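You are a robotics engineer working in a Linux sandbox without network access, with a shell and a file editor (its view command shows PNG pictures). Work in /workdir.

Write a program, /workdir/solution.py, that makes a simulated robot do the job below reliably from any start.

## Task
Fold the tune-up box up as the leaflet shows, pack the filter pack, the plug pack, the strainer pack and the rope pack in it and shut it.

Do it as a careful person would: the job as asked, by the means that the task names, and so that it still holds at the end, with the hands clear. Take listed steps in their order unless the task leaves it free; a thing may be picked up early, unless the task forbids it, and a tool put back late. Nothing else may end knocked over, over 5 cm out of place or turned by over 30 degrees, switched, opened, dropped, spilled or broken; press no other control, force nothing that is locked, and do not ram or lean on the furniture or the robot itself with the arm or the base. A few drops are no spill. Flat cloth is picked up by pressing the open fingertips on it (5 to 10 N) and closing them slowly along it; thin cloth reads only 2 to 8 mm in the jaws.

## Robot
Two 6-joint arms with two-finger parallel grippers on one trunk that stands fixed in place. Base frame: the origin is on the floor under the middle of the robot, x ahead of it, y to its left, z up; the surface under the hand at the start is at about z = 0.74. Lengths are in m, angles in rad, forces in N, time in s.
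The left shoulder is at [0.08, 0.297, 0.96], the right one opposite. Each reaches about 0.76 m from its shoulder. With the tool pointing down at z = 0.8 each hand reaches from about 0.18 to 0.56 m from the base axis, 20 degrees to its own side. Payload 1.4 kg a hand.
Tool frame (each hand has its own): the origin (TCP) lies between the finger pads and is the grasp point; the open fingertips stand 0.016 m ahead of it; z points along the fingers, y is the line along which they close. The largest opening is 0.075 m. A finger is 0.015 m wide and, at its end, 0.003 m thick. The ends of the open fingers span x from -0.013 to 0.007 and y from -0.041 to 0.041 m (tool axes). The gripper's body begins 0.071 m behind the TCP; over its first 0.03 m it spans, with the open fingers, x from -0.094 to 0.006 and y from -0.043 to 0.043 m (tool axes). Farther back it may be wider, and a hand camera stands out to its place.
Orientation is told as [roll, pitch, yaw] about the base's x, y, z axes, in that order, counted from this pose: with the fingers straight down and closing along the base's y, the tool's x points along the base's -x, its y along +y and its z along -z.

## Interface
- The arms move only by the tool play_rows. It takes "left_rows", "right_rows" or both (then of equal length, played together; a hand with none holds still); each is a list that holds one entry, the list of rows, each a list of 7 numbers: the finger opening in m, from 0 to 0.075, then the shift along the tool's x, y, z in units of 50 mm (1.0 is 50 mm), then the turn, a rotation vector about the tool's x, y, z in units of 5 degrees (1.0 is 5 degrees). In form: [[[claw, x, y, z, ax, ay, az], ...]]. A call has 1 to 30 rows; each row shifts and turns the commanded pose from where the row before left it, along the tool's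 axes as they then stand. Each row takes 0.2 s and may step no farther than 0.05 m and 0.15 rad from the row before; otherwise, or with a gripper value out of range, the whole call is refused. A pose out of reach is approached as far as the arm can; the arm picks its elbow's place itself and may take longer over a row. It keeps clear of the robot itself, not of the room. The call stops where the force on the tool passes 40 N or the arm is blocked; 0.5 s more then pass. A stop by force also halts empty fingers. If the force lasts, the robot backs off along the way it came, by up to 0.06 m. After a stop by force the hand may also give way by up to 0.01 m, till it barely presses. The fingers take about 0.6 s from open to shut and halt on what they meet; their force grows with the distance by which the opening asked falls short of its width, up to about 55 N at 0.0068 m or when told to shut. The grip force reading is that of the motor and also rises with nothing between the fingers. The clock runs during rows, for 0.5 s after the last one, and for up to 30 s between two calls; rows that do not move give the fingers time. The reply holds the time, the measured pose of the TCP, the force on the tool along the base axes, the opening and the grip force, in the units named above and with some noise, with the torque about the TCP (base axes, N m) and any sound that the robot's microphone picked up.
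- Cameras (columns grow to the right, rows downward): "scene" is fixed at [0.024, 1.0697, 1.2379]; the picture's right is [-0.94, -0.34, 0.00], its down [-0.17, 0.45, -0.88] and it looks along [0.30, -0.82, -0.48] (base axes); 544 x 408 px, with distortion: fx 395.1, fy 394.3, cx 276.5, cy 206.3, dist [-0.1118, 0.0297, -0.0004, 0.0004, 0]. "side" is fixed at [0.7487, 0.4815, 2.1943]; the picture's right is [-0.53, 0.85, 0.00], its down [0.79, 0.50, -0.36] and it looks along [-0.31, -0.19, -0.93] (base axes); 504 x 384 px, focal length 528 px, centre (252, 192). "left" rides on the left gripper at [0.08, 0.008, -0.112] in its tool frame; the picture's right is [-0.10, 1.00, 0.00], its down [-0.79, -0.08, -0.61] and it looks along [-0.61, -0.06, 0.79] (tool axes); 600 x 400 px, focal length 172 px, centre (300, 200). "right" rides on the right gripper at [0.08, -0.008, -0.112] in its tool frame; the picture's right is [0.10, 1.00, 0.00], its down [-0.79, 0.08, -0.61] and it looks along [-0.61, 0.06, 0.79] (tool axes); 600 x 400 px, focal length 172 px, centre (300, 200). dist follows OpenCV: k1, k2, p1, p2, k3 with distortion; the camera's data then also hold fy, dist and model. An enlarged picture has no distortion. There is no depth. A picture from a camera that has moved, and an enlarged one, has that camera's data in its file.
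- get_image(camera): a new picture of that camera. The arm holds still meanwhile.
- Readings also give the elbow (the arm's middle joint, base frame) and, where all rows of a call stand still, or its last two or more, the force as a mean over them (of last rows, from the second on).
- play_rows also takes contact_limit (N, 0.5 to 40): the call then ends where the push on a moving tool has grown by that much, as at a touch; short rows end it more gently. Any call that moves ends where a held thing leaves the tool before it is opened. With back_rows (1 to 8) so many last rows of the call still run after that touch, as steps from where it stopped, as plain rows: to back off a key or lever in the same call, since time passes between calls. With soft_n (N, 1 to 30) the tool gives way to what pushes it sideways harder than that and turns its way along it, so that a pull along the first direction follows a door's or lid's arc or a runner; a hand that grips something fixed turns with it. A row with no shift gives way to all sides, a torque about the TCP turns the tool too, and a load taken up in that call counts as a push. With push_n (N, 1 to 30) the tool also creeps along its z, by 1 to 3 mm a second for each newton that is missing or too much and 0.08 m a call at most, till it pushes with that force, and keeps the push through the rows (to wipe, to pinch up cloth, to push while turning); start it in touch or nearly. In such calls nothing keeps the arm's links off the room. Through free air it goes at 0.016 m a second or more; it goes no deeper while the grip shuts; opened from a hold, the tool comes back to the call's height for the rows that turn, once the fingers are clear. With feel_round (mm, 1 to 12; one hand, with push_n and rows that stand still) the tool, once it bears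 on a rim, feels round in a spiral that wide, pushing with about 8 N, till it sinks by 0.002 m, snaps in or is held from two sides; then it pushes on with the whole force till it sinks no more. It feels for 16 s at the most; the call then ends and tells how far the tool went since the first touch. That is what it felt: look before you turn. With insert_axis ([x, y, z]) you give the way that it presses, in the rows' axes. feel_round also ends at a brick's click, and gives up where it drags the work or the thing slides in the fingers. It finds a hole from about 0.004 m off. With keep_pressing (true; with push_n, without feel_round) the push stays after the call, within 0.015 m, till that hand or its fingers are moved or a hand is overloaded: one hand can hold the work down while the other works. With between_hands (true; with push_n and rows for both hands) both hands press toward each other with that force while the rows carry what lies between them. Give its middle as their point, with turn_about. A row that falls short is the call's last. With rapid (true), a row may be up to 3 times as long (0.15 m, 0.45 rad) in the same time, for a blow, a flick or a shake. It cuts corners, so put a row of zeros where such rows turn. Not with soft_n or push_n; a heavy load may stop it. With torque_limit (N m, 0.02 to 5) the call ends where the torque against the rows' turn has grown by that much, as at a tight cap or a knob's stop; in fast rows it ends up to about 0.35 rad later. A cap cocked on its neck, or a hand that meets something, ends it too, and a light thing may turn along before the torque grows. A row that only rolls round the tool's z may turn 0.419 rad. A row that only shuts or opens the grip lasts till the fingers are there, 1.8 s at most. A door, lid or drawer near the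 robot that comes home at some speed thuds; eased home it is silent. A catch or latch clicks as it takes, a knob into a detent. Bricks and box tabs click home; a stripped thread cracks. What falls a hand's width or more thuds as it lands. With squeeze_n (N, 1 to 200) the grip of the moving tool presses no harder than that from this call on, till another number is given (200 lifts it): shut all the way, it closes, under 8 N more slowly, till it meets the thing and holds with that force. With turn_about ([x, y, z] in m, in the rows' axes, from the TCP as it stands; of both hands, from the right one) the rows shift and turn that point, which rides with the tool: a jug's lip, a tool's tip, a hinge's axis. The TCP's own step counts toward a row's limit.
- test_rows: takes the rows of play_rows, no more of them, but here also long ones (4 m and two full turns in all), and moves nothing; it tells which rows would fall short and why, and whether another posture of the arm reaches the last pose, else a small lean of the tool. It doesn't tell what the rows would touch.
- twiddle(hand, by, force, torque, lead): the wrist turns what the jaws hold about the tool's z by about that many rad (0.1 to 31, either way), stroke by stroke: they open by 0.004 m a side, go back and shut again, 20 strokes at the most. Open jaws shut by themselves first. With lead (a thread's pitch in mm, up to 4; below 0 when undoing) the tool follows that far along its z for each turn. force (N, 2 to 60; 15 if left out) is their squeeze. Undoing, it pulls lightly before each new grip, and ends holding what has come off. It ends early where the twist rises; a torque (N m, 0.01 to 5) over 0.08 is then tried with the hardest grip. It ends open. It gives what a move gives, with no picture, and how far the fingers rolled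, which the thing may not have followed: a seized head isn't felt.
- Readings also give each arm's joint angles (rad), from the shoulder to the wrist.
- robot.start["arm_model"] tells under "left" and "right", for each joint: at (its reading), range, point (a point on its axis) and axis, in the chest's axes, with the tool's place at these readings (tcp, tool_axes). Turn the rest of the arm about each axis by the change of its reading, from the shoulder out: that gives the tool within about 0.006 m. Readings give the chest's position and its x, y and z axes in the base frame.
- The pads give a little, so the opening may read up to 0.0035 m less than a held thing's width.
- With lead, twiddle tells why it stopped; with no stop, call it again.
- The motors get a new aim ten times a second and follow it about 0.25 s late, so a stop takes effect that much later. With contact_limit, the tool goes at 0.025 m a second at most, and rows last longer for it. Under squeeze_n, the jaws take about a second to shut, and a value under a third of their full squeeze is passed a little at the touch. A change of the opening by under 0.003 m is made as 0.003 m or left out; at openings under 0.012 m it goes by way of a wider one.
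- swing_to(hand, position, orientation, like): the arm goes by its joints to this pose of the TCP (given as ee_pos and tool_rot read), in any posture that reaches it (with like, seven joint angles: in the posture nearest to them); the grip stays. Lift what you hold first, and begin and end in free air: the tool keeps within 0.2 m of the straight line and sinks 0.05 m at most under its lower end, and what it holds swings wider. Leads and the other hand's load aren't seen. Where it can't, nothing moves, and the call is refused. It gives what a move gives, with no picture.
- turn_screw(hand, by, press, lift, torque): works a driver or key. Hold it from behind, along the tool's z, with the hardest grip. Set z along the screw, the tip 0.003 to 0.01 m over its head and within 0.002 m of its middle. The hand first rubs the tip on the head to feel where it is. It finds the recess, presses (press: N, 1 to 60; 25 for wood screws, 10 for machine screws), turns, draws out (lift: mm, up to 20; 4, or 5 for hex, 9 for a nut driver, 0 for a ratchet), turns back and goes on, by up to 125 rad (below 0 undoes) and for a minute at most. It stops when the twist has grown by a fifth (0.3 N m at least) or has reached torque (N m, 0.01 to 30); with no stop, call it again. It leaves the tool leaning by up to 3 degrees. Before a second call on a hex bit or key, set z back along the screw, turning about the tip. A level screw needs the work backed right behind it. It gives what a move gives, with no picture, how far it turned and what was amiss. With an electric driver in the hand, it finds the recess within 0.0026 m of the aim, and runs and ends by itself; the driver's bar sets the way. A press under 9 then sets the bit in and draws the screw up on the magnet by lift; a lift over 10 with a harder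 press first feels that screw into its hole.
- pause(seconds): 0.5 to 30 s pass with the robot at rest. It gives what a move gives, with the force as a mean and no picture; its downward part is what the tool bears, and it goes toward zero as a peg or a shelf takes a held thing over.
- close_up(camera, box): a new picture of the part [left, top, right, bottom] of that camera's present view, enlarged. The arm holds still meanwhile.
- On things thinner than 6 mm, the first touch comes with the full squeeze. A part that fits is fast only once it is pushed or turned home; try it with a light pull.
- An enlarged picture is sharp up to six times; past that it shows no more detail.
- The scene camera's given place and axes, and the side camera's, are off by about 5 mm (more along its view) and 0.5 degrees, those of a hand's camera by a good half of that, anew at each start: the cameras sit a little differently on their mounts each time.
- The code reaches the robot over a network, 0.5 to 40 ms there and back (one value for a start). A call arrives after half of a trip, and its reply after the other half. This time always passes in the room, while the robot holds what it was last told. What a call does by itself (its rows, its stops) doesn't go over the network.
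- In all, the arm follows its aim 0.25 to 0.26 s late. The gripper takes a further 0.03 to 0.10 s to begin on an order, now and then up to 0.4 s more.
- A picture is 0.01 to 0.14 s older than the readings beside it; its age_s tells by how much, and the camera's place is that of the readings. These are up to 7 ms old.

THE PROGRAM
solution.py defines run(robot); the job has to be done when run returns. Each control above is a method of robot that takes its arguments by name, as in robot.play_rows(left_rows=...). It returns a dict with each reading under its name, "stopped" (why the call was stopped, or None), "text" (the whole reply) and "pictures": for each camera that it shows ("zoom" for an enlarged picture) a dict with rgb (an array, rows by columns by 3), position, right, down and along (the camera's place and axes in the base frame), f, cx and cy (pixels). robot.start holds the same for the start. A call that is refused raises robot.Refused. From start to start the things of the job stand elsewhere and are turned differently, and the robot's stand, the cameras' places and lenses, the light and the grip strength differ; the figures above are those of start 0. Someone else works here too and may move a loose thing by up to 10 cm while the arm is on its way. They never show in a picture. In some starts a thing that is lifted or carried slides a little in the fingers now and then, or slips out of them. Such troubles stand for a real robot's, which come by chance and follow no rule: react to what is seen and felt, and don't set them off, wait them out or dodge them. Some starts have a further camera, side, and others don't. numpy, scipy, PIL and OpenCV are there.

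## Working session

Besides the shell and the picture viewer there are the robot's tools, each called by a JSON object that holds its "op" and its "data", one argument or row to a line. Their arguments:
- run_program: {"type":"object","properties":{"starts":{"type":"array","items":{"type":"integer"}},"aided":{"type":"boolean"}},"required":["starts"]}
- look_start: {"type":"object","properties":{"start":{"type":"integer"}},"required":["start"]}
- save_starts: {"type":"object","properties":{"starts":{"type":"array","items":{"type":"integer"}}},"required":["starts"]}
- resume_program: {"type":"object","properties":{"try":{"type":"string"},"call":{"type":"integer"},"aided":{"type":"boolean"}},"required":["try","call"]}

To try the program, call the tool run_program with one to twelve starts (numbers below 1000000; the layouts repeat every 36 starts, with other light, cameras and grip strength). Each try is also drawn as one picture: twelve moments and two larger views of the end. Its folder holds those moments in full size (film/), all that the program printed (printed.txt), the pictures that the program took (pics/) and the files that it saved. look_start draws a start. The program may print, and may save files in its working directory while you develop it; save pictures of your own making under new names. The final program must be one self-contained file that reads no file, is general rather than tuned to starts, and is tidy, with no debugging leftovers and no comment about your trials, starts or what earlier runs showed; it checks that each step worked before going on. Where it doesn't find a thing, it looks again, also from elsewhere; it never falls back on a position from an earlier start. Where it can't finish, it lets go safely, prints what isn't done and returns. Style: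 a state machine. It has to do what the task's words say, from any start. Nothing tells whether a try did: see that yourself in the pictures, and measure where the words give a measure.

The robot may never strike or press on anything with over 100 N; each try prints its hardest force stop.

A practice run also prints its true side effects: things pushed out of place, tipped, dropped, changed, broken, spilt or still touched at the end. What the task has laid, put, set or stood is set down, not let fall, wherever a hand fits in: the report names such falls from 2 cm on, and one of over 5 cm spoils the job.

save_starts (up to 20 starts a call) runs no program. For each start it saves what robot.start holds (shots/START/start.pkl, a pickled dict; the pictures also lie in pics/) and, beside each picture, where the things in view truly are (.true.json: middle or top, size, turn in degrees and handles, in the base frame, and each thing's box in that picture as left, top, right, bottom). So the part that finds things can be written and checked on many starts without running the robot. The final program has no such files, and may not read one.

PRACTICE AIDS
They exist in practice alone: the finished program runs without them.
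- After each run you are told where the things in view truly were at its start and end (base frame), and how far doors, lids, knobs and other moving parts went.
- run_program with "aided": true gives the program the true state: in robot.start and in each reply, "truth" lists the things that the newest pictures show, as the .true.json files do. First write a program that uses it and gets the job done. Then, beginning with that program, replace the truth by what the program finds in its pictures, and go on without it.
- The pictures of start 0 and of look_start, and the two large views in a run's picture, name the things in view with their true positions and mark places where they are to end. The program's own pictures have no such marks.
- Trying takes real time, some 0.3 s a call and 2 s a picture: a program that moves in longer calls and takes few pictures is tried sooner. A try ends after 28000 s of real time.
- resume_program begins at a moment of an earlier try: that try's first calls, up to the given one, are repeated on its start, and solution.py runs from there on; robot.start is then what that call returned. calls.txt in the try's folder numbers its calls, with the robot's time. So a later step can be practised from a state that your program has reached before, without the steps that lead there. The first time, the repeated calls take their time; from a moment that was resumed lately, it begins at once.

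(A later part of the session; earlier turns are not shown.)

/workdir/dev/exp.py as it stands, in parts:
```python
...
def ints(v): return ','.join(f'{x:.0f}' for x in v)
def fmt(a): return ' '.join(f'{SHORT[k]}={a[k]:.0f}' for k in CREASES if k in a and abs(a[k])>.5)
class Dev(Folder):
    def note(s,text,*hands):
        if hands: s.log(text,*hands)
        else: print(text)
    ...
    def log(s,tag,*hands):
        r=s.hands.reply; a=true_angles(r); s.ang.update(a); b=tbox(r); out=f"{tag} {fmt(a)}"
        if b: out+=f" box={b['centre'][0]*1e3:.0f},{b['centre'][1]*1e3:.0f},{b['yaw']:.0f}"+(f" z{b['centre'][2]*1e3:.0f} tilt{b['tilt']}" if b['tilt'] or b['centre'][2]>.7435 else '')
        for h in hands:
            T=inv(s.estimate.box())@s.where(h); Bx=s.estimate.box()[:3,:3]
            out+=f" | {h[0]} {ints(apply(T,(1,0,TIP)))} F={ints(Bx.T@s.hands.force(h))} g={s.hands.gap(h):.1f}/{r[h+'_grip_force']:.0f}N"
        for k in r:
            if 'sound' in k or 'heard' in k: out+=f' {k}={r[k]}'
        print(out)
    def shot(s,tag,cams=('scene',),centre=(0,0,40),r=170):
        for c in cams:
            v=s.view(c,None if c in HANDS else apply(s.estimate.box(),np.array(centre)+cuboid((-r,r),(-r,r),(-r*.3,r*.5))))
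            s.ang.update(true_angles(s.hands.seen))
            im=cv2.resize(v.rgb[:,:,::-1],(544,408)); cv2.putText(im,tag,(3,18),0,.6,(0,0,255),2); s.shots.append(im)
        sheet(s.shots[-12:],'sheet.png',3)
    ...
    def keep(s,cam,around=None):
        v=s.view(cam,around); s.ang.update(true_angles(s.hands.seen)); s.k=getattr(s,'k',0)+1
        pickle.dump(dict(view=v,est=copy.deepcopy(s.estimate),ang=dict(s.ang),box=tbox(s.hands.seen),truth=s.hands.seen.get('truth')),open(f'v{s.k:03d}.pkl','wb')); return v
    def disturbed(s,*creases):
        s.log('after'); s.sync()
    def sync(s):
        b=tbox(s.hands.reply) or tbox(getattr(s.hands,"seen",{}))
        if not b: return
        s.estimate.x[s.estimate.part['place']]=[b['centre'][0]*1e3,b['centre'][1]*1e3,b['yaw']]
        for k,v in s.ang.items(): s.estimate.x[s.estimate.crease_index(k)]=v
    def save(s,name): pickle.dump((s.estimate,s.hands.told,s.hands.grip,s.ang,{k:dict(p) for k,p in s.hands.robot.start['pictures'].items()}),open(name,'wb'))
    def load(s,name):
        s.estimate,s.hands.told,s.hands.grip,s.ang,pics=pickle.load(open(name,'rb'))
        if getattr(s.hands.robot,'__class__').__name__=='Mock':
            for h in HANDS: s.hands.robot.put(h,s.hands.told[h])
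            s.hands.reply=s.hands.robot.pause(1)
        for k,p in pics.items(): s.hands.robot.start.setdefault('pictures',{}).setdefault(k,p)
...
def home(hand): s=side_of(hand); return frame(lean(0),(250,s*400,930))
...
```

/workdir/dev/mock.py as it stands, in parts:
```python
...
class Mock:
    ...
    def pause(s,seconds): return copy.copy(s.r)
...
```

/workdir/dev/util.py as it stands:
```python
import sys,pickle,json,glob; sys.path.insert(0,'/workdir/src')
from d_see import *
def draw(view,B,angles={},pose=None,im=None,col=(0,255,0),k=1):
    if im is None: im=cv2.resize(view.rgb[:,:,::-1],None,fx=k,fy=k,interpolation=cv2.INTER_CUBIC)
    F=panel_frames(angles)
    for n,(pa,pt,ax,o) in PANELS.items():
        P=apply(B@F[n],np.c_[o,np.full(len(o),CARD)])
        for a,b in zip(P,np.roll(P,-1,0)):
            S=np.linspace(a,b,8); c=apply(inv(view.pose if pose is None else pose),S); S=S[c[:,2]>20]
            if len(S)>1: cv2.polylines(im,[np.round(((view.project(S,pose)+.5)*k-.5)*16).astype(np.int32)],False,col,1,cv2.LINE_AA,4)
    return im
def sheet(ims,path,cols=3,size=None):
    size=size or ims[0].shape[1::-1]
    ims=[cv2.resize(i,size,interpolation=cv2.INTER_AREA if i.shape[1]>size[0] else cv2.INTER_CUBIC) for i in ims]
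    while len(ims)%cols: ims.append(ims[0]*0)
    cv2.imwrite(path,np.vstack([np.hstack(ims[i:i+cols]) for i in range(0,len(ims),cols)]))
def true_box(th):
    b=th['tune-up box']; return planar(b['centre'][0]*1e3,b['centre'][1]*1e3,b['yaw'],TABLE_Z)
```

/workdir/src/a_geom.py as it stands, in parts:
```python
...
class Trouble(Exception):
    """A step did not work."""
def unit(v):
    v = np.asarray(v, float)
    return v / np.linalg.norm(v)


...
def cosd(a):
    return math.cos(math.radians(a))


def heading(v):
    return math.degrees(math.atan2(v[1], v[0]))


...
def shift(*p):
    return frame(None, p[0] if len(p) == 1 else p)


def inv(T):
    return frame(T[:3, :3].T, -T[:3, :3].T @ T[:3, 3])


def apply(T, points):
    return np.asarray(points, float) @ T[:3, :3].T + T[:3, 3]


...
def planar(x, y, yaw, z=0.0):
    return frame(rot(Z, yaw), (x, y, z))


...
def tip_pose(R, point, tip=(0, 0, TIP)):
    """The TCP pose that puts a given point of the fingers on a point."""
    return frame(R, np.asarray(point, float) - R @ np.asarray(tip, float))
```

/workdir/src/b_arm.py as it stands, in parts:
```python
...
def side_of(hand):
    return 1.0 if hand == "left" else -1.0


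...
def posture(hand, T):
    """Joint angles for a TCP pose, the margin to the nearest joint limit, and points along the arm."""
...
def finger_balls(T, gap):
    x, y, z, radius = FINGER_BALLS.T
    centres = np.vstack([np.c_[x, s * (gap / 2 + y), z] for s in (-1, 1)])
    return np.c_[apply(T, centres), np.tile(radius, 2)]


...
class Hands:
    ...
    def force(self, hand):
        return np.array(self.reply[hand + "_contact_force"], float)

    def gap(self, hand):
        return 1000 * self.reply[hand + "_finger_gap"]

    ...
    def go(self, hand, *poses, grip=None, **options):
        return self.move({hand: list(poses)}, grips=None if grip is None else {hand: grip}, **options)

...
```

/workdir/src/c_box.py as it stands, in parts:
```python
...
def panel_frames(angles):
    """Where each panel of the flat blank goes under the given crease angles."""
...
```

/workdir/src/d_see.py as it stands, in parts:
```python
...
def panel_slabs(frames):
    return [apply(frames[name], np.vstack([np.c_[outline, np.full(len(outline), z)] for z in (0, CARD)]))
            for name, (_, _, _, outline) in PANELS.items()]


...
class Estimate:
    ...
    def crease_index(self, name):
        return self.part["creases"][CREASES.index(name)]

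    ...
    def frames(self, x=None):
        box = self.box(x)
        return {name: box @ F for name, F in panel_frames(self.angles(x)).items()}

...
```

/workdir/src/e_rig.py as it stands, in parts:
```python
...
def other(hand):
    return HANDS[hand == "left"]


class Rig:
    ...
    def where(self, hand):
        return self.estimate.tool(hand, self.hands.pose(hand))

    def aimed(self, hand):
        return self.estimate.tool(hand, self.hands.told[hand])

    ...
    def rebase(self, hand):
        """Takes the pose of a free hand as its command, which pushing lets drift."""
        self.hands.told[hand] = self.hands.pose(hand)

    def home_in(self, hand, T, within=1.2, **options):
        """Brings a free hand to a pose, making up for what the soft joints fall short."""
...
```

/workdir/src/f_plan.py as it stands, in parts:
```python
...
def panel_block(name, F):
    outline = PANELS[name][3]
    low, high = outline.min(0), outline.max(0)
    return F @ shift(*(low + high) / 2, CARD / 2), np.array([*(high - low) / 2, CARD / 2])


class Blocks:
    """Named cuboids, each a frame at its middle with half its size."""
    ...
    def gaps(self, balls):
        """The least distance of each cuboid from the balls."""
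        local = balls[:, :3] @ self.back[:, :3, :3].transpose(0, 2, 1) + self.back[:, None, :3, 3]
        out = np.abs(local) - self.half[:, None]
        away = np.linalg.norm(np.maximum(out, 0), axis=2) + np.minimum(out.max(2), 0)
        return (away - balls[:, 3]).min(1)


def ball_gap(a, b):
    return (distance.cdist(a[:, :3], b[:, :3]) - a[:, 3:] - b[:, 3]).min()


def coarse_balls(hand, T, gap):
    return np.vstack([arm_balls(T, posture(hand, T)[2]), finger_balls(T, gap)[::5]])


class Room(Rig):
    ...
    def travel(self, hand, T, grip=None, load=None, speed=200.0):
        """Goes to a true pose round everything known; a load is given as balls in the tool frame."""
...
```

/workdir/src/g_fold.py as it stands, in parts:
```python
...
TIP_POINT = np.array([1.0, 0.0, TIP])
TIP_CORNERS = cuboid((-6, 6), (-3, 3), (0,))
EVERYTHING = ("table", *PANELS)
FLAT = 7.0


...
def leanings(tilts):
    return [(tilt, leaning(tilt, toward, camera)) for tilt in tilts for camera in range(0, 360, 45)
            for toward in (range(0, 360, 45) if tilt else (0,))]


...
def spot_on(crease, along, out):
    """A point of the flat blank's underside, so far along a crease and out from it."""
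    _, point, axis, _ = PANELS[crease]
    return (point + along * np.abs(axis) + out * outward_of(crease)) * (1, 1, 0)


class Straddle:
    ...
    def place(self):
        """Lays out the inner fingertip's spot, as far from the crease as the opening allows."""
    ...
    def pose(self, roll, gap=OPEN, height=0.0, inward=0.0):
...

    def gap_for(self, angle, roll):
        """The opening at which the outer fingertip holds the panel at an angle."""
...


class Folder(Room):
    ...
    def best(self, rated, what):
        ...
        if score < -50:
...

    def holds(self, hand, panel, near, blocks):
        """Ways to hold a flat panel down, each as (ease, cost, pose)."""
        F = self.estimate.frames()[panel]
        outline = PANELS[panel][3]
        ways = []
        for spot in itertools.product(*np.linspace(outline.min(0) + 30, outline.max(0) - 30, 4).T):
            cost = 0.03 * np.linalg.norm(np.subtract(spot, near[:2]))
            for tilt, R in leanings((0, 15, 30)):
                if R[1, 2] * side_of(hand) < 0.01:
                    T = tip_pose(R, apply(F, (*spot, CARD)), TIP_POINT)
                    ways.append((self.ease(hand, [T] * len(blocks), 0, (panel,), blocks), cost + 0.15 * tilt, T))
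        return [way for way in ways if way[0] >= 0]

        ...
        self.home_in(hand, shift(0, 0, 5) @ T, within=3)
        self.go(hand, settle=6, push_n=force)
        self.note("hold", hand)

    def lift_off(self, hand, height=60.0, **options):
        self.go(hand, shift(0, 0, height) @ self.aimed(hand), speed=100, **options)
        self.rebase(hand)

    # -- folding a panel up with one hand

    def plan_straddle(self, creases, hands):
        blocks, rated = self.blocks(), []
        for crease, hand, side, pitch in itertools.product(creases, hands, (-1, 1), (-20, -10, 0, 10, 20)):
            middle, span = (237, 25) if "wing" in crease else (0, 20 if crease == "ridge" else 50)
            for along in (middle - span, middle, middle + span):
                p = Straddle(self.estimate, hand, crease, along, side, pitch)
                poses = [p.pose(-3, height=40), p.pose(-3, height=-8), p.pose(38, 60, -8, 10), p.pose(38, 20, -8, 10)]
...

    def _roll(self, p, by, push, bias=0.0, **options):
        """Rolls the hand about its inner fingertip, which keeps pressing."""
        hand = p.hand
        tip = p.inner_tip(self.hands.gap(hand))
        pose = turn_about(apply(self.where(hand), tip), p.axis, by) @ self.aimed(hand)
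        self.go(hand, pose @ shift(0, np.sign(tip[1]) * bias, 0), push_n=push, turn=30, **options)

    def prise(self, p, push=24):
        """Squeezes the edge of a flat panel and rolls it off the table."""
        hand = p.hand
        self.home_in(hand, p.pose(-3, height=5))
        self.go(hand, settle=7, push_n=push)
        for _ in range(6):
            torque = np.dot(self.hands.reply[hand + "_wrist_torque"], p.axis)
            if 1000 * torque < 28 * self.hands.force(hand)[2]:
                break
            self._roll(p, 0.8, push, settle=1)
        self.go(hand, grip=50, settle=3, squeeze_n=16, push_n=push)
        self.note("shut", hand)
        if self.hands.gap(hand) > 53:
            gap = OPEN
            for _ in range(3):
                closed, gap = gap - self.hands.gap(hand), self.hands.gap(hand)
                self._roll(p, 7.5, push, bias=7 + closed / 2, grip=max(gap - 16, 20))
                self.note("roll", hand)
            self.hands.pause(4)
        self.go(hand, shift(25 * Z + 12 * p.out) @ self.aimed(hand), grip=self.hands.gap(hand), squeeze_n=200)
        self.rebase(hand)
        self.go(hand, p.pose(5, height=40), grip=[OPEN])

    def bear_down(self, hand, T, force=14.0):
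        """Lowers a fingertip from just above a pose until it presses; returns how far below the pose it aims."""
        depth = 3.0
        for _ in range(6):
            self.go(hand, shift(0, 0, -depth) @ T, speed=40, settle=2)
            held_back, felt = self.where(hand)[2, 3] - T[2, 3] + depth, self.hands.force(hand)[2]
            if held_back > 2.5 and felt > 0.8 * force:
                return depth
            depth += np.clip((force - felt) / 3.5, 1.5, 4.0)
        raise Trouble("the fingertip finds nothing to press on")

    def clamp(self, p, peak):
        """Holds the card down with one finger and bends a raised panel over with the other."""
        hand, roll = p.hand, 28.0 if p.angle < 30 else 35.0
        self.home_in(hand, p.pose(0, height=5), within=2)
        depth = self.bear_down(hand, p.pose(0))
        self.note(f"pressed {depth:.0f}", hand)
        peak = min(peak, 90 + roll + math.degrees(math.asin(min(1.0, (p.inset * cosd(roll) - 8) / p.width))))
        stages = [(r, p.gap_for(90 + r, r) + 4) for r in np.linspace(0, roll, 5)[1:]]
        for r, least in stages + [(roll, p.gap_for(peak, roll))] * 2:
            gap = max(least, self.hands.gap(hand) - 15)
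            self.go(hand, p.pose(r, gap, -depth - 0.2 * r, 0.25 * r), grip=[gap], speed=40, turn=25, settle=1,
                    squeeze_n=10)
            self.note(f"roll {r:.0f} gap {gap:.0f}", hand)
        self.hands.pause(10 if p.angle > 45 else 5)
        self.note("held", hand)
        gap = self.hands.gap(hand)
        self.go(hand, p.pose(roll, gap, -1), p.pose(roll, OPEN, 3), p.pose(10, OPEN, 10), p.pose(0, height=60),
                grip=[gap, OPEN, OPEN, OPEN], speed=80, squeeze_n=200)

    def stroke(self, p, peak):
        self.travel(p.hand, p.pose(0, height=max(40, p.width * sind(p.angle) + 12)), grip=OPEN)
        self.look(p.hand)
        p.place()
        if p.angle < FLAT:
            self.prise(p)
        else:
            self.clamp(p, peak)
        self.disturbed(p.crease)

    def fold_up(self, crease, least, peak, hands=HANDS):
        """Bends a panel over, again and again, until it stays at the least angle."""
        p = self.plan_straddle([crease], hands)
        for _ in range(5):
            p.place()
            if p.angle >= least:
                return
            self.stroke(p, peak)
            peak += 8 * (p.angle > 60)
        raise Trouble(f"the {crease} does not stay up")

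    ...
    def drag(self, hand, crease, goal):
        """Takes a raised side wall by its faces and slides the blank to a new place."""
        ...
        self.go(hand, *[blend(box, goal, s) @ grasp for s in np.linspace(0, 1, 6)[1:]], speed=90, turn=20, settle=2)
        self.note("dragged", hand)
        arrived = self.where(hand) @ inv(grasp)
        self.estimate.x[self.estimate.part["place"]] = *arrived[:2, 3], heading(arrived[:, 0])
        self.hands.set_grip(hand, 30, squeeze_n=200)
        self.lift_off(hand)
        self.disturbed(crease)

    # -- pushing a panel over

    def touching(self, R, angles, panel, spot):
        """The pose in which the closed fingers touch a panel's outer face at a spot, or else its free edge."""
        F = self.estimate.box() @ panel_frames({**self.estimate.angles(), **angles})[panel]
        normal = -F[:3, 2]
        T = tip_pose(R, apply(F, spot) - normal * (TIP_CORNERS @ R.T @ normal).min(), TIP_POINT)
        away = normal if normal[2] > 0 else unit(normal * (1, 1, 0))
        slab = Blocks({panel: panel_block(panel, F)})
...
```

```bash
cd /workdir; python3 - <<'E'
s=open('src/g_fold.py').read()
a=s.index('    def holds(self'); b=s.index('    # -- folding a panel up with one hand')
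s=s[:a]+'''    def low_panels(self):
        """The table and the panels that lie on it."""
        return ["table"] + [name for name, slab in zip(PANELS, panel_slabs(self.estimate.frames()))
                            if slab[:, 2].max() < TABLE_Z + 14]

    def holds(self, hand, spots, blocks):
        """Ways to hold the floor down, each as (ease, cost, pose)."""
        box, low, ways = self.estimate.box(), self.low_panels(), []
        for (cost, spot), (tilt, R) in itertools.product(spots, leanings((0, 15, 28))):
            if R[1, 2] * side_of(hand) < 0.01:
                T = tip_pose(R, apply(box, (*spot, CARD)), TIP_POINT)
                ways.append((self.ease(hand, [T] * len(blocks), 0, low, blocks), cost + 0.12 * tilt, T))
        return [way for way in ways if way[0] >= 0]

    def plan_together(self, hand, jobs, spots, blocks, what):
        """Picks a hold for the other hand and, for each job, one of its ways (ease, cost, balls, details)."""
        jobs = [sorted((way for way in ways if way[0] >= 0), key=lambda way: way[1] - way[0])[:25] for ways in jobs]
        rated = []
        for ease, cost, T in self.holds(other(hand), spots, blocks) if all(jobs) else ():
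            holder = coarse_balls(other(hand), T, 0)
            picks = []
            for ways in jobs:
                rooms = [min(ease, way[0], ball_gap(way[2], holder) - 14) for way in ways]
                picks.append(max(((room - way[1] if room >= 0 else -99.0, way[3]) for room, way in zip(rooms, ways)),
                                 key=lambda pick: pick[0]))
            rated.append((np.mean([p[0] for p in picks]) - cost if min(p[0] for p in picks) > -50 else -99.0,
                          (T, [p[1] for p in picks])))
        return self.best(rated, what)

    def way_through(self, hand, poses, gaps, touched, blocks, cost, details):
        ease = self.ease(hand, poses, max(gaps), touched, blocks)
        balls = np.vstack([coarse_balls(hand, T, gap) for T, gap in zip(poses, gaps)]) if ease >= 0 else None
        return ease, cost, balls, details

    # -- holding the blank down

    def hold_down(self, hand, T):
        self.travel(hand, shift(0, 0, 60) @ T, grip=0)
        self.home_in(hand, shift(0, 0, 5) @ T, within=4)
        self.bear_down(hand, T)
        self.note("hold", hand)

    def lift_off(self, hand, height=60.0, **options):
        self.go(hand, shift(0, 0, height) @ self.aimed(hand), speed=100, **options)
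        self.rebase(hand)

'''+s[b:]
a=s.index('    # -- pushing a panel over')
s=s[:a]+'''    # -- turning the ears in

    def touching(self, R, angles, panel, spot):
        """The pose in which the closed fingers touch a panel's outer face at a spot, or else its free edge."""
        F = self.estimate.box() @ panel_frames({**self.estimate.angles(), **angles})[panel]
        normal = -F[:3, 2]
        T = tip_pose(R, apply(F, spot) - normal * (TIP_CORNERS @ R.T @ normal).min(), TIP_POINT)
        away = normal if normal[2] > 0.5 else unit(normal * (1, 1, 0))
        slab = Blocks({panel: panel_block(panel, F)})
        balls = finger_balls(T, 0)
        step = 0.0
        while (depth := -slab.gaps(balls + np.r_[step * away, 0])[0]) > 0.5:
            step += depth
        return shift(step * away) @ T

    def ear_pose(self, ear, R, angle):
        side = PANELS[ear][0]
        return self.touching(R, {ear: angle}, ear, spot_on(ear, np.sign(PANELS[side][1][0]) * 121, 42))

    def plan_ears(self, hand, ears):
        """A hold on the floor and a tool orientation for each of two ears."""
        angles, jobs = np.linspace(-20, EAR_PEAK, 5), []
        for ear in ears:
            blocks = [self.blocks({ear: max(a, 0)}) for a in angles]
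            ways = []
            for tilt, R in leanings((0, 20)):
                if posture(hand, self.ear_pose(ear, R, 90))[1] > 5:
                    poses = [self.ear_pose(ear, R, a) for a in angles]
                    spot = apply(self.estimate.frames()[ear], spot_on(ear, 0, 0))
                    astray = max(np.linalg.norm((apply(T, TIP_POINT) - apply(self.ear_pose(ear, R, a), TIP_POINT)))
                                 for T, a in zip(poses[:1], angles))
                    ways.append(self.way_through(hand, poses, [0] * 5, [ear, *self.low_panels()], blocks, 0.1 * tilt, R))
            jobs.append(ways)
        v = PANELS[ears[0]][1][1]
        spots = [(0.04 * abs(u) + 0.04 * abs(w - v), (u, w)) for u in (-40, 0, 40) for w in (-0.25 * v, -0.7 * v)]
        return self.plan_together(hand, jobs, spots, [self.blocks({ear: a for ear in ears}) for a in (0, 140)],
                                  "turn the ears in")

    def turn_ear(self, hand, ear, R, peak):
        first = self.estimate.angles()[ear] - 22
        self.travel(hand, shift(0, 0, 50) @ self.ear_pose(ear, R, first), grip=0)
        self.home_in(hand, self.ear_pose(ear, R, first), within=3)
        self.go(hand, *[self.ear_pose(ear, R, a) for a in np.linspace(first, peak, 9)[1:]], speed=70, settle=1)
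        self.note("peak", hand)
        self.hands.pause(8)
        back = [self.ear_pose(ear, R, a) for a in np.linspace(peak, 60, 4)[1:]]
        self.go(hand, *back, shift(0, 0, 50) @ back[-1], speed=100)
        self.disturbed(ear)
'''
s=s.replace('''                    spot = apply(self.estimate.frames()[ear], spot_on(ear, 0, 0))
                    astray = max(np.linalg.norm((apply(T, TIP_POINT) - apply(self.ear_pose(ear, R, a), TIP_POINT)))
                                 for T, a in zip(poses[:1], angles))
''','')
s=s.replace('FLAT = 7.0','FLAT = 7.0\nEAR_PEAK = 148.0')
s=s.replace('''            self.note(f"roll {r:.0f} gap {gap:.0f}", hand)\n''','''            self.note(f"#roll {r:.0f} gap {gap:.0f}", hand)\n''').replace('f"pressed {depth','f"#pressed {depth').replace('self.note("roll", hand)','self.note("#roll", hand)')
open('src/g_fold.py','w').write(s)
s=open('dev/exp.py').read()
s=s.replace("""    def note(s,text,*hands):
""","""    verbose=False
    def note(s,text,*hands):
        if text[0]=='#' and not s.verbose: return
""")
s=s.replace("if k in a and abs(a[k])>.5)","if k in a and abs(a[k])>2.5)")
s=s.replace("""        for k,v in s.ang.items(): s.estimate.x[s.estimate.crease_index(k)]=v""","""        if getattr(s.hands.robot,'mock',0) is True: return
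        for k,v in s.ang.items(): s.estimate.x[s.estimate.crease_index(k)]=v""")
open('dev/exp.py','w').write(s)
s=open('src/b_arm.py').read()
open('src/b_arm.py','w').write(s)
E
cp runs/033_start21/a.pkl dev/a33.pkl 2>/dev/null; tail -1 runs/033_start21/calls.txt; grep -n "" runs/033_start21/calls.txt | sed -n 117,142p | tr '\n' ';'
cat > /tmp/t.py <<'E'
import sys,time; sys.path.insert(0,'/workdir/dev')
from exp import *
from mock import Mock
R=Dev(Mock()); E=R.estimate
for st in ((385,40,0),(420,40,0),(385,-20,0),(420,-20,0)):
  E.x[E.part['place']]=st
  for c in ('near side','far side'): E.x[E.crease_index(c)]=80
  for h,w in (('right','front'),('left','back')):
    t=time.time()
    try:
        T,Rs=R.plan_ears(h,[f'near {w} ear',f'far {w} ear'])
        print(st,w,ints(apply(inv(E.box())@T,TIP_POINT)),T[:3,2].round(2),round(heading(T[:3,0])),[(r[:,2].round(2),round(heading(r[:,0]))) for r in Rs],round(time.time()-t,1))
    except Trouble as e: print(st,w,e)
E
python3 /tmp/t.py
```

```text
186 337.5 s play_rows
117:117 205.4 s play_rows;118:118 206.7 s play_rows;119:119 207.6 s play_rows;120:120 210.4 s play_rows;121:121 212.5 s play_rows;122:122 213.6 s play_rows;123:123 214.9 s play_rows;124:124 217.4 s play_rows;125:125 217.4 s get_image;126:126 218.9 s play_rows;127:127 219.9 s play_rows;128:128 221.2 s play_rows;129:129 222.3 s play_rows;130:130 223.4 s play_rows;131:131 224.5 s play_rows;132:132 226.1 s play_rows;133:133 227.3 s play_rows;134:134 228.2 s play_rows;135:135 238.7 s pause;136:136 241.2 s play_rows;137:137 242.1 s play_rows;138:138 242.1 s get_image;139:139 243.7 s play_rows;140:140 244.6 s play_rows;141:141 245.9 s play_rows;142:142 247.0 s play_rows;best turn the ears in: 5.5
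(385, 40, 0) front -0,58,3 [ 0.2 -0.2 -1. ] -179 [(array([ 0. ,  0.3, -0.9]), -90), (array([ 0.2,  0.2, -0.9]), -135)] 2.6
best turn the ears in: 5.5
(385, 40, 0) back -0,-58,3 [ 0.2  0.2 -1. ] 179 [(array([-0. , -0.3, -0.9]), 90), (array([-0. , -0.3, -0.9]), 90)] 2.9
best turn the ears in: 5.6
(420, 40, 0) front 0,58,3 [ 0.  0. -1.] 180 [(array([ 0.,  0., -1.]), 135), (array([ 0.2,  0.2, -0.9]), 178)] 2.8
best turn the ears in: 5.6
(420, 40, 0) back 0,-58,3 [ 0.  0. -1.] 180 [(array([ 0.,  0., -1.]), -135), (array([ 0.2, -0.2, -0.9]), -178)] 2.7
best turn the ears in: 5.5
(385, -20, 0) front -0,58,3 [ 0.2 -0.2 -1. ] -179 [(array([ 0. ,  0.3, -0.9]), -90), (array([ 0.2,  0.2, -0.9]), -135)] 2.9
best turn the ears in: 5.5
(385, -20, 0) back -0,-58,3 [ 0.2  0.2 -1. ] 179 [(array([-0. , -0.3, -0.9]), 90), (array([-0. , -0.3, -0.9]), 90)] 2.5
best turn the ears in: 5.6
(420, -20, 0) front 0,58,3 [ 0.  0. -1.] 180 [(array([ 0.,  0., -1.]), 135), (array([ 0.2,  0.2, -0.9]), 178)] 2.6
best turn the ears in: 5.6
(420, -20, 0) back 0,-58,3 [ 0.  0. -1.] 180 [(array([ 0.,  0., -1.]), -135), (array([ 0.2, -0.2, -0.9]), -178)] 2.6
```

```bash
cd /workdir; cat >> dev/exp.py <<'E'
def session(robot,state,body,rebase=False):
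    R=Dev(robot); now=dict(R.ang); R.load('/workdir/'+state); R.ang.update(now)
    if rebase:
        for h in HANDS: R.rebase(h); R.hands.grip[h]=R.hands.gap(h)
    R.sync()
    try: body(R,R.estimate,R.hands)
    except Trouble as e: print('TROUBLE',e)
    finally: R.save('a.pkl')
E
cat > solution.py <<'E'
import sys; sys.path.insert(0,'/workdir/dev')
from exp import *
def run(robot): session(robot,'dev/a31.pkl',go,True)
def go(R,E,H):
    R.drag('left','near side',planar(385,40,0,740))
    R.fold_up('far side',76,142,['left'])
    R.travel('left',home('left'))
    for h,w in (('right','front'),('left','back')):
        ears=[f'near {w} ear',f'far {w} ear']
        T,Rs=R.plan_ears(h,ears)
        R.hold_down(other(h),T)
        for ear,Rr in zip(ears,Rs):
            R.turn_ear(h,ear,Rr,148); R.keep(h)
        R.shot(w)
        R.lift_off(other(h),70)
        for k in HANDS: R.travel(k,home(k))
        R.keep('scene',np.vstack(panel_slabs(E.frames())))
E
sed -i 's/    R.drag(/    R.drag(/' solution.py; python3 dev/mock.py | tail -3
```

```text
after 
TROUBLE the far side does not stay up
calls 36
```

{"op": "resume_program", "data": {
  "try": "033_start21",
  "call": 186,
  "aided": true
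}}

```text
start 21: the program ran to its end; ended at 458 s after 77 calls; force stops 1, the hardest at 40 N; side effects: none; picture: runs/034_start21/film.png
truly, at the start (base frame, m): tune-up box middle [0.462, 0.039, 0.741], turned -1.0 degrees; filter pack middle [0.372, -0.276, 0.753], turned 173.0 degrees; tune-up box inside top [0.462, 0.041, 0.743], turned -1.0 degrees; plug pack middle [0.489, -0.223, 0.752], turned 16.0 degrees; strainer pack middle [0.621, -0.353, 0.754], turned 8.0 degrees; rope pack middle [0.631, -0.236, 0.752], turned -141.0 degrees; tune-up box left side middle [0.339, 0.042, 0.741], turned to 0.0 degrees (shut 90.0, open 0.0); tune-up box left front ear middle [0.337, -0.071, 0.741], turned to -0.0 degrees (shut 90.0, open 0.0); tune-up box left back ear middle [0.341, 0.154, 0.741], turned to 0.0 degrees (shut 90.0, open 0.0); tune-up box front wall middle [0.46, -0.074, 0.741], turned to -0.0 degrees (shut 90.0, open 0.0); tune-up box back wall middle [0.464, 0.153, 0.741], turned to -0.0 degrees (shut 90.0, open 0.0); tune-up box wall top middle [0.459, -0.104, 0.741], turned to -0.0 degrees (shut 90.0, open 0.0); tune-up box left lid wing middle [0.354, 0.266, 0.741], turned to 0.0 degrees (shut 90.0, open 0.0); tune-up box inner wall middle [0.459, -0.133, 0.741], turned to -0.0 degrees (shut 90.0, open 0.0); tune-up box lid middle [0.466, 0.261, 0.741], turned to 0.0 degrees (shut 90.0, open 0.0); tune-up box right side middle [0.585, 0.037, 0.741], turned to 0.0 degrees (shut 90.0, open 0.0)
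truly, at the end (base frame, m): tune-up box middle [0.351, 0.036, 0.742], turned -3.0 degrees; filter pack middle [0.372, -0.276, 0.753], turned 173.0 degrees; tune-up box inside top [0.351, 0.038, 0.743], turned -3.0 degrees; plug pack middle [0.489, -0.223, 0.752], turned 16.0 degrees; strainer pack middle [0.621, -0.353, 0.754], turned 8.0 degrees; rope pack middle [0.631, -0.236, 0.752], turned -141.0 degrees; tune-up box right back ear middle [0.478, 0.143, 0.748], turned to 0.0 degrees (shut 90.0, open 0.0); tune-up box right side middle [0.473, 0.03, 0.748], turned to 14.7 degrees (shut 90.0, open 0.0); tune-up box back wall middle [0.356, 0.149, 0.741], turned to -0.0 degrees (shut 90.0, open 0.0); tune-up box right lid wing middle [0.474, 0.255, 0.742], turned to 0.0 degrees (shut 90.0, open 0.0); tune-up box right front ear middle [0.468, -0.082, 0.748], turned to 0.0 degrees (shut 90.0, open 0.0); tune-up box lid middle [0.361, 0.257, 0.741], turned to -0.0 degrees (shut 90.0, open 0.0); tune-up box front wall middle [0.346, -0.077, 0.742], turned to 0.1 degrees (shut 90.0, open 0.0); tune-up box left back ear middle [0.254, 0.153, 0.767], turned to -1.2 degrees (shut 90.0, open 0.0); tune-up box left side middle [0.25, 0.04, 0.768], turned to 79.9 degrees (shut 90.0, open 0.0); tune-up box wall top middle [0.345, -0.107, 0.742], turned to -0.0 degrees (shut 90.0, open 0.0)
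truly, parts that move: tune-up box left side turns from 90 (shut) to 0 (open) degrees: 0 at the start, 0 to 136.3 on the way, 79.9 at the end; tune-up box left front ear turns from 90 (shut) to 0 (open) degrees: -0 at the start, -2.4 to -0 on the way, -1.2 at the end; tune-up box left back ear turns from 90 (shut) to 0 (open) degrees: 0 at the start, -2.4 to 0 on the way, -1.2 at the end; tune-up box front wall turns from 90 (shut) to 0 (open) degrees: -0 at the start, -0 to 0.1 on the way, 0.1 at the end; tune-up box back wall turns from 90 (shut) to 0 (open) degrees: -0 at the start, -0 to -0 on the way, -0 at the end; tune-up box wall top turns from 90 (shut) to 0 (open) degrees: -0 at the start, -0 to -0 on the way, -0 at the end; tune-up box left lid wing turns from 90 (shut) to 0 (open) degrees: 0 at the start, 0 to 0 on the way, 0 at the end; tune-up box inner wall turns from 90 (shut) to 0 (open) degrees: -0 at the start, -0 to -0 on the way, -0 at the end
best take hold of the blank: 15.0
gripped nS=90 box=407,44,1 | l -100,-40,25 F=1,1,0 g=2.4/27N
dragged nS=88 box=388,40,0 | l -121,-43,25 F=2,-2,2 g=2.4/27N
after nS=81 box=388,40,0
best fold the far side: 20.8
shut nS=81 box=389,40,0 | l 114,55,-2 F=1,-1,25 g=68.9/14N
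after nS=81 fS=13 box=385,40,0
held nS=80 fS=12 box=384,39,-1 | l 98,53,7 F=-0,1,6 g=14.3/0N
after nS=80 fS=12 box=371,39,-1
held nS=80 fS=14 box=373,38,-1 | l 97,54,7 F=1,1,10 g=15.7/0N
after nS=80 fS=14 box=366,38,-1
   !! stopped in row 3 (left hand): the force on the tool passed its limit at 40 N (the readings are from after the stop); the commanded pose is now the mea
held nS=80 fS=14 box=371,37,-2 | l 98,55,7 F=-2,1,12 g=17.5/0N
after nS=80 fS=14 box=364,36,-2
held nS=80 fS=15 box=363,35,-2 | l 97,53,7 F=2,1,6 g=13.6/0N
after nS=80 fS=15 box=351,36,-3
TROUBLE the far side does not stay up
```

```bash
cd /workdir; python3 - <<'E'
s=open('dev/exp.py').read()
s=s.replace('''out=f"{tag} {fmt(a)}"''','''out=f"{r['time']:.0f}s {tag} {fmt(a)}"''')
open('dev/exp.py','w').write(s)
s=open('src/g_fold.py').read()
s=s.replace("for r in np.linspace(0, roll, 5)[1:]]","for r in np.linspace(0, roll, 5)[int(p.angle > 45):]]")
open('src/g_fold.py','w').write(s)
E
sed -n 187,200p runs/034_start21/calls.txt | tr '\n' ';'
cat > solution.py <<'E'
import sys; sys.path.insert(0,'/workdir/dev')
from exp import *
def run(robot): session(robot,'dev/a31.pkl',go,True)
def go(R,E,H):
    R.verbose=True
    R.drag('left','near side',planar(385,40,0,740))
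    R.fold_up('far side',76,142,['left'])
    R.travel('left',home('left'))
    for h,w in (('right','front'),('left','back')):
        ears=[f'near {w} ear',f'far {w} ear']
        T,Rs=R.plan_ears(h,ears)
        R.hold_down(other(h),T)
        for ear,Rr in zip(ears,Rs):
            R.turn_ear(h,ear,Rr,148); R.keep(h)
        R.shot(w)
        R.lift_off(other(h),70)
        for k in HANDS: R.travel(k,home(k))
        R.keep('scene',np.vstack(panel_slabs(E.frames())))
E
```

```text
187 339.7 s play_rows;188 341.0 s play_rows;189 341.9 s play_rows;190 344.6 s play_rows;191 346.5 s play_rows;192 347.6 s play_rows;193 348.9 s play_rows;194 351.3 s play_rows;195 351.3 s get_image;196 352.7 s play_rows;197 353.6 s play_rows;198 354.5 s play_rows;199 356.6 s play_rows;200 357.5 s play_rows;
```

{"op": "resume_program", "data": {
  "try": "033_start21",
  "call": 186,
  "aided": true
}}

```text
start 21: the program ran to its end; ended at 465 s after 80 calls; force stops 0; side effects: none; picture: runs/035_start21/film.png
truly, at the start (base frame, m): tune-up box middle [0.462, 0.039, 0.741], turned -1.0 degrees; filter pack middle [0.372, -0.276, 0.753], turned 173.0 degrees; tune-up box inside top [0.462, 0.041, 0.743], turned -1.0 degrees; plug pack middle [0.489, -0.223, 0.752], turned 16.0 degrees; strainer pack middle [0.621, -0.353, 0.754], turned 8.0 degrees; rope pack middle [0.631, -0.236, 0.752], turned -141.0 degrees; tune-up box left side middle [0.339, 0.042, 0.741], turned to 0.0 degrees (shut 90.0, open 0.0); tune-up box left front ear middle [0.337, -0.071, 0.741], turned to -0.0 degrees (shut 90.0, open 0.0); tune-up box left back ear middle [0.341, 0.154, 0.741], turned to 0.0 degrees (shut 90.0, open 0.0); tune-up box front wall middle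 [0.46, -0.074, 0.741], turned to -0.0 degrees (shut 90.0, open 0.0); tune-up box back wall middle [0.464, 0.153, 0.741], turned to -0.0 degrees (shut 90.0, open 0.0); tune-up box wall top middle [0.459, -0.104, 0.741], turned to -0.0 degrees (shut 90.0, open 0.0); tune-up box left lid wing middle [0.354, 0.266, 0.741], turned to 0.0 degrees (shut 90.0, open 0.0); tune-up box inner wall middle [0.459, -0.133, 0.741], turned to -0.0 degrees (shut 90.0, open 0.0); tune-up box lid middle [0.466, 0.261, 0.741], turned to 0.0 degrees (shut 90.0, open 0.0); tune-up box right side middle [0.585, 0.037, 0.741], turned to 0.0 degrees (shut 90.0, open 0.0)
truly, at the end (base frame, m): tune-up box middle [0.358, 0.037, 0.742], turned -4.0 degrees; filter pack middle [0.372, -0.276, 0.753], turned 173.0 degrees; tune-up box inside top [0.358, 0.038, 0.743], turned -4.0 degrees; plug pack middle [0.489, -0.223, 0.752], turned 16.0 degrees; strainer pack middle [0.621, -0.353, 0.754], turned 8.0 degrees; rope pack middle [0.631, -0.236, 0.752], turned -141.0 degrees; tune-up box right back ear middle [0.47, 0.142, 0.767], turned to 0.0 degrees (shut 90.0, open 0.0); tune-up box right side middle [0.463, 0.03, 0.767], turned to 71.2 degrees (shut 90.0, open 0.0); tune-up box back wall middle [0.365, 0.15, 0.742], turned to -0.0 degrees (shut 90.0, open 0.0); tune-up box right front ear middle [0.455, -0.083, 0.767], turned to 0.0 degrees (shut 90.0, open 0.0); tune-up box right lid wing middle [0.485, 0.253, 0.742], turned to 0.0 degrees (shut 90.0, open 0.0); tune-up box lid middle [0.372, 0.257, 0.741], turned to 0.0 degrees (shut 90.0, open 0.0); tune-up box front wall middle [0.35, -0.076, 0.742], turned to 0.1 degrees (shut 90.0, open 0.0); tune-up box left back ear middle [0.264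, 0.156, 0.767], turned to -1.2 degrees (shut 90.0, open 0.0); tune-up box left side middle [0.257, 0.043, 0.768], turned to 79.9 degrees (shut 90.0, open 0.0); tune-up box wall top middle [0.348, -0.106, 0.742], turned to 0.0 degrees (shut 90.0, open 0.0)
truly, parts that move: tune-up box left side turns from 90 (shut) to 0 (open) degrees: 0 at the start, 0 to 89.3 on the way, 79.9 at the end; tune-up box left front ear turns from 90 (shut) to 0 (open) degrees: -0 at the start, -1.2 to -0 on the way, -1.2 at the end; tune-up box left back ear turns from 90 (shut) to 0 (open) degrees: 0 at the start, -1.2 to 0 on the way, -1.2 at the end; tune-up box front wall turns from 90 (shut) to 0 (open) degrees: -0 at the start, -0 to 0.1 on the way, 0.1 at the end; tune-up box back wall turns from 90 (shut) to 0 (open) degrees: -0 at the start, -0.1 to -0 on the way, -0 at the end; tune-up box wall top turns from 90 (shut) to 0 (open) degrees: -0 at the start, -0 to -0 on the way, 0 at the end; tune-up box left lid wing turns from 90 (shut) to 0 (open) degrees: 0 at the start, 0 to 0 on the way, 0 at the end; tune-up box inner wall turns from 90 (shut) to 0 (open) degrees: -0 at the start, -0 to -0 on the way, -0 at the end
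 | l 108,54,15 F=-1,1,16 g=48.6/10N
392s #roll 28 gap 34 nS=80 fS=46 box=379,38,-1 | l 108,54,15 F=-1,0,16 g=48.6/10N
397s held nS=80 fS=46 box=379,38,-1 | l 108,54,15 F=-1,2,15 g=48.6/10N
400s after nS=80 fS=23 box=377,38,-1
406s #pressed 8 nS=80 fS=23 box=377,38,-1 | l 115,56,2 F=-1,0,14 g=74.9/0N
407s #roll 0 gap 60 nS=80 fS=24 box=377,38,-1 | l 111,55,2 F=-4,2,13 g=64.4/7N
408s #roll 7 gap 49 nS=80 fS=35 box=377,38,-1 | l 110,55,6 F=1,1,14 g=58.4/6N
410s #roll 14 gap 43 nS=80 fS=43 box=377,38,-1 | l 109,55,9 F=-0,2,20 g=55.3/7N
411s #roll 21 gap 40 nS=80 fS=48 box=373,38,-1 | l 110,56,12 F=-4,3,15 g=46.5/14N
412s #roll 28 gap 32 nS=80 fS=56 box=373,38,-1 | l 106,55,14 F=-2,1,18 g=46.5/13N
413s #roll 28 gap 32 nS=80 fS=56 box=373,38,-1 | l 106,55,14 F=-2,-0,17 g=46.5/13N
414s #roll 28 gap 32 nS=80 fS=56 box=373,38,-1 | l 106,55,14 F=-2,1,17 g=46.5/13N
419s held nS=80 fS=56 box=374,38,-1 | l 107,54,15 F=-2,2,16 g=46.5/13N
422s after nS=80 fS=30 box=369,38,-1
428s #pressed 7 nS=80 fS=30 box=369,38,-1 | l 113,57,2 F=-0,1,12 g=74.5/0N
429s #roll 0 gap 60 nS=80 fS=31 box=369,37,-1 | l 109,56,3 F=3,-1,15 g=61.6/4N
430s #roll 9 gap 47 nS=80 fS=44 box=368,37,-1 | l 108,55,7 F=1,0,18 g=53.6/6N
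431s #roll 18 gap 39 nS=80 fS=52 box=365,37,-1 | l 107,55,11 F=-0,2,14 g=45.5/2N
432s #roll 26 gap 30 nS=80 fS=62 box=365,37,-2 | l 105,55,14 F=-0,1,16 g=44.4/7N
434s #roll 35 gap 29 nS=80 fS=73 box=365,37,-2 | l 101,55,17 F=-2,1,14 g=42.3/11N
435s #roll 35 gap 27 nS=80 fS=73 box=365,37,-2 | l 101,55,18 F=-1,2,14 g=42.0/11N
436s #roll 35 gap 27 nS=80 fS=73 box=365,37,-2 | l 101,55,18 F=-1,1,13 g=42.0/11N
441s held nS=80 fS=73 box=365,37,-2 | l 101,55,18 F=-1,1,12 g=42.0/10N
444s after nS=80 fS=42 box=358,37,-3
450s #pressed 6 nS=80 fS=42 box=358,37,-3 | l 107,57,3 F=3,-2,13 g=74.9/0N
451s #roll 0 gap 60 nS=80 fS=44 box=359,37,-3 | l 102,56,3 F=3,-1,13 g=63.0/2N
452s #roll 9 gap 48 nS=80 fS=69 box=359,37,-3 | l 95,57,6 F=-5,1,19 g=49.3/3N
453s #roll 18 gap 34 nS=80 fS=93 box=360,37,-3 | l 89,58,8 F=-5,-1,21 g=35.0/2N
454s #roll 26 gap 28 nS=80 fS=106 box=360,37,-3 | l 85,58,9 F=-9,-1,24 g=29.4/0N
456s #roll 35 gap 26 nS=80 fS=116 box=364,37,-3 | l 86,56,11 F=-5,1,16 g=26.2/0N
456s #roll 35 gap 18 nS=80 fS=122 box=364,37,-3 | l 85,54,9 F=-2,1,11 g=18.2/0N
457s #roll 35 gap 18 nS=80 fS=122 box=364,37,-3 | l 85,54,9 F=-1,1,10 g=18.2/0N
463s held nS=80 fS=122 box=364,37,-3 | l 85,54,9 F=-1,1,9 g=18.2/0N
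465s after nS=80 fS=71 box=358,37,-4
TROUBLE the far side does not stay up
```

```bash
cd /workdir; python3 - <<'E'
s=open('src/g_fold.py').read()
a=s.index('    def _roll(self'); b=s.index('    def stroke(self')
s=s[:a]+'''    def bear_down(self, hand, T, force=14.0):
        """Lowers a fingertip from just above a pose until it presses; returns how far below the pose it aims."""
        depth = force / 4
        for _ in range(6):
            self.go(hand, shift(0, 0, -depth) @ T, speed=40, settle=1)
            held_back, felt = self.where(hand)[2, 3] - T[2, 3] + depth, self.hands.force(hand)[2]
            if held_back > 2.5 and felt > 0.85 * force:
                return depth
            depth += np.clip((force - felt) / 3.0, 1.5, 5.0)
        raise Trouble("the fingertip finds nothing to press on")

    def catch_edge(self, p):
        """Stands the outer finger on the table and shuts it on the edge of a flat panel."""
        hand, roll = p.hand, -3.0
        self.home_in(hand, p.pose(roll, height=5))
        depth = self.bear_down(hand, p.pose(roll), 24)
        for _ in range(6):
            torque = np.dot(self.hands.reply[hand + "_wrist_torque"], p.axis)
            self.note(f"#level {roll:.1f} depth {depth:.0f} lever {1000 * torque / self.hands.force(hand)[2]:.0f}", hand)
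            if 1000 * torque < 28 * self.hands.force(hand)[2]:
                break
            roll += 0.8
            self.go(hand, p.pose(roll, height=-depth), settle=1)
        self.go(hand, grip=50, settle=3, squeeze_n=16)
        self.note("#shut", hand)
        return depth

    def clamp(self, p, peak):
        """Holds the card down with one finger and bends the panel over with the other."""
        hand, roll = p.hand, 42.0 if p.angle < 40 else 35.0
        if p.angle < FLAT:
            depth = self.catch_edge(p)
        else:
            self.home_in(hand, p.pose(0, height=5), within=2)
            depth = self.bear_down(hand, p.pose(0), 20)
            self.note(f"#pressed {depth:.0f}", hand)
        peak = min(peak, 90 + roll + math.degrees(math.asin(min(1.0, (p.inset * cosd(roll) - 8) / p.width))))
        stages = [(r, p.gap_for(90 + r, r) + 4) for r in np.linspace(0, roll, 6)[int(not FLAT <= p.angle < 45):]]
        sliding = p.angle > 40
        for r, least in stages + [(roll, p.gap_for(peak, roll))] * 2:
            now = self.hands.gap(hand)
            gap = max(least, now - 15)
            self.go(hand, p.pose(r, gap if sliding else max(gap, now - 4), -depth - 0.2 * r, 0.15 * r), grip=[gap],
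                    speed=40, turn=25, settle=1, squeeze_n=12 if sliding else 6)
            self.note(f"#roll {r:.0f} gap {gap:.0f}", hand)
            sliding = sliding or (r > 0 and self.hands.gap(hand) < gap + 4)
            if r == roll and not sliding:
                break
        self.hands.pause(10 if p.angle > 45 else 5)
        self.note("held", hand)
        gap = self.hands.gap(hand)
        self.go(hand, p.pose(roll, gap, 0), p.pose(roll, OPEN, 4), p.pose(10, OPEN, 10), p.pose(0, height=60),
                grip=[gap, OPEN, OPEN, OPEN], speed=80, squeeze_n=200)

'''+s[b:]
s=s.replace('''        if p.angle < FLAT:
            self.prise(p)
        else:
            self.clamp(p, peak)
''','''        self.clamp(p, peak)
''')
s=s.replace("for _ in range(5):\n            p.place()","for _ in range(6):\n            p.place()")
open('src/g_fold.py','w').write(s)
E
cp runs/035_start21/a.pkl dev/a35.pkl; tail -1 runs/035_start21/calls.txt
cat > solution.py <<'E'
import sys; sys.path.insert(0,'/workdir/dev')
from exp import *
def run(robot): session(robot,'dev/a35.pkl',go)
def go(R,E,H):
    R.fold_up('far side',76,142,['left'])
    R.verbose=True
    R.fold_up('flap',95,170,['left'])
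E
python3 dev/mock.py | tail -2
```

```text
266 465.4 s play_rows
TROUBLE the far side does not stay up
calls 60
```

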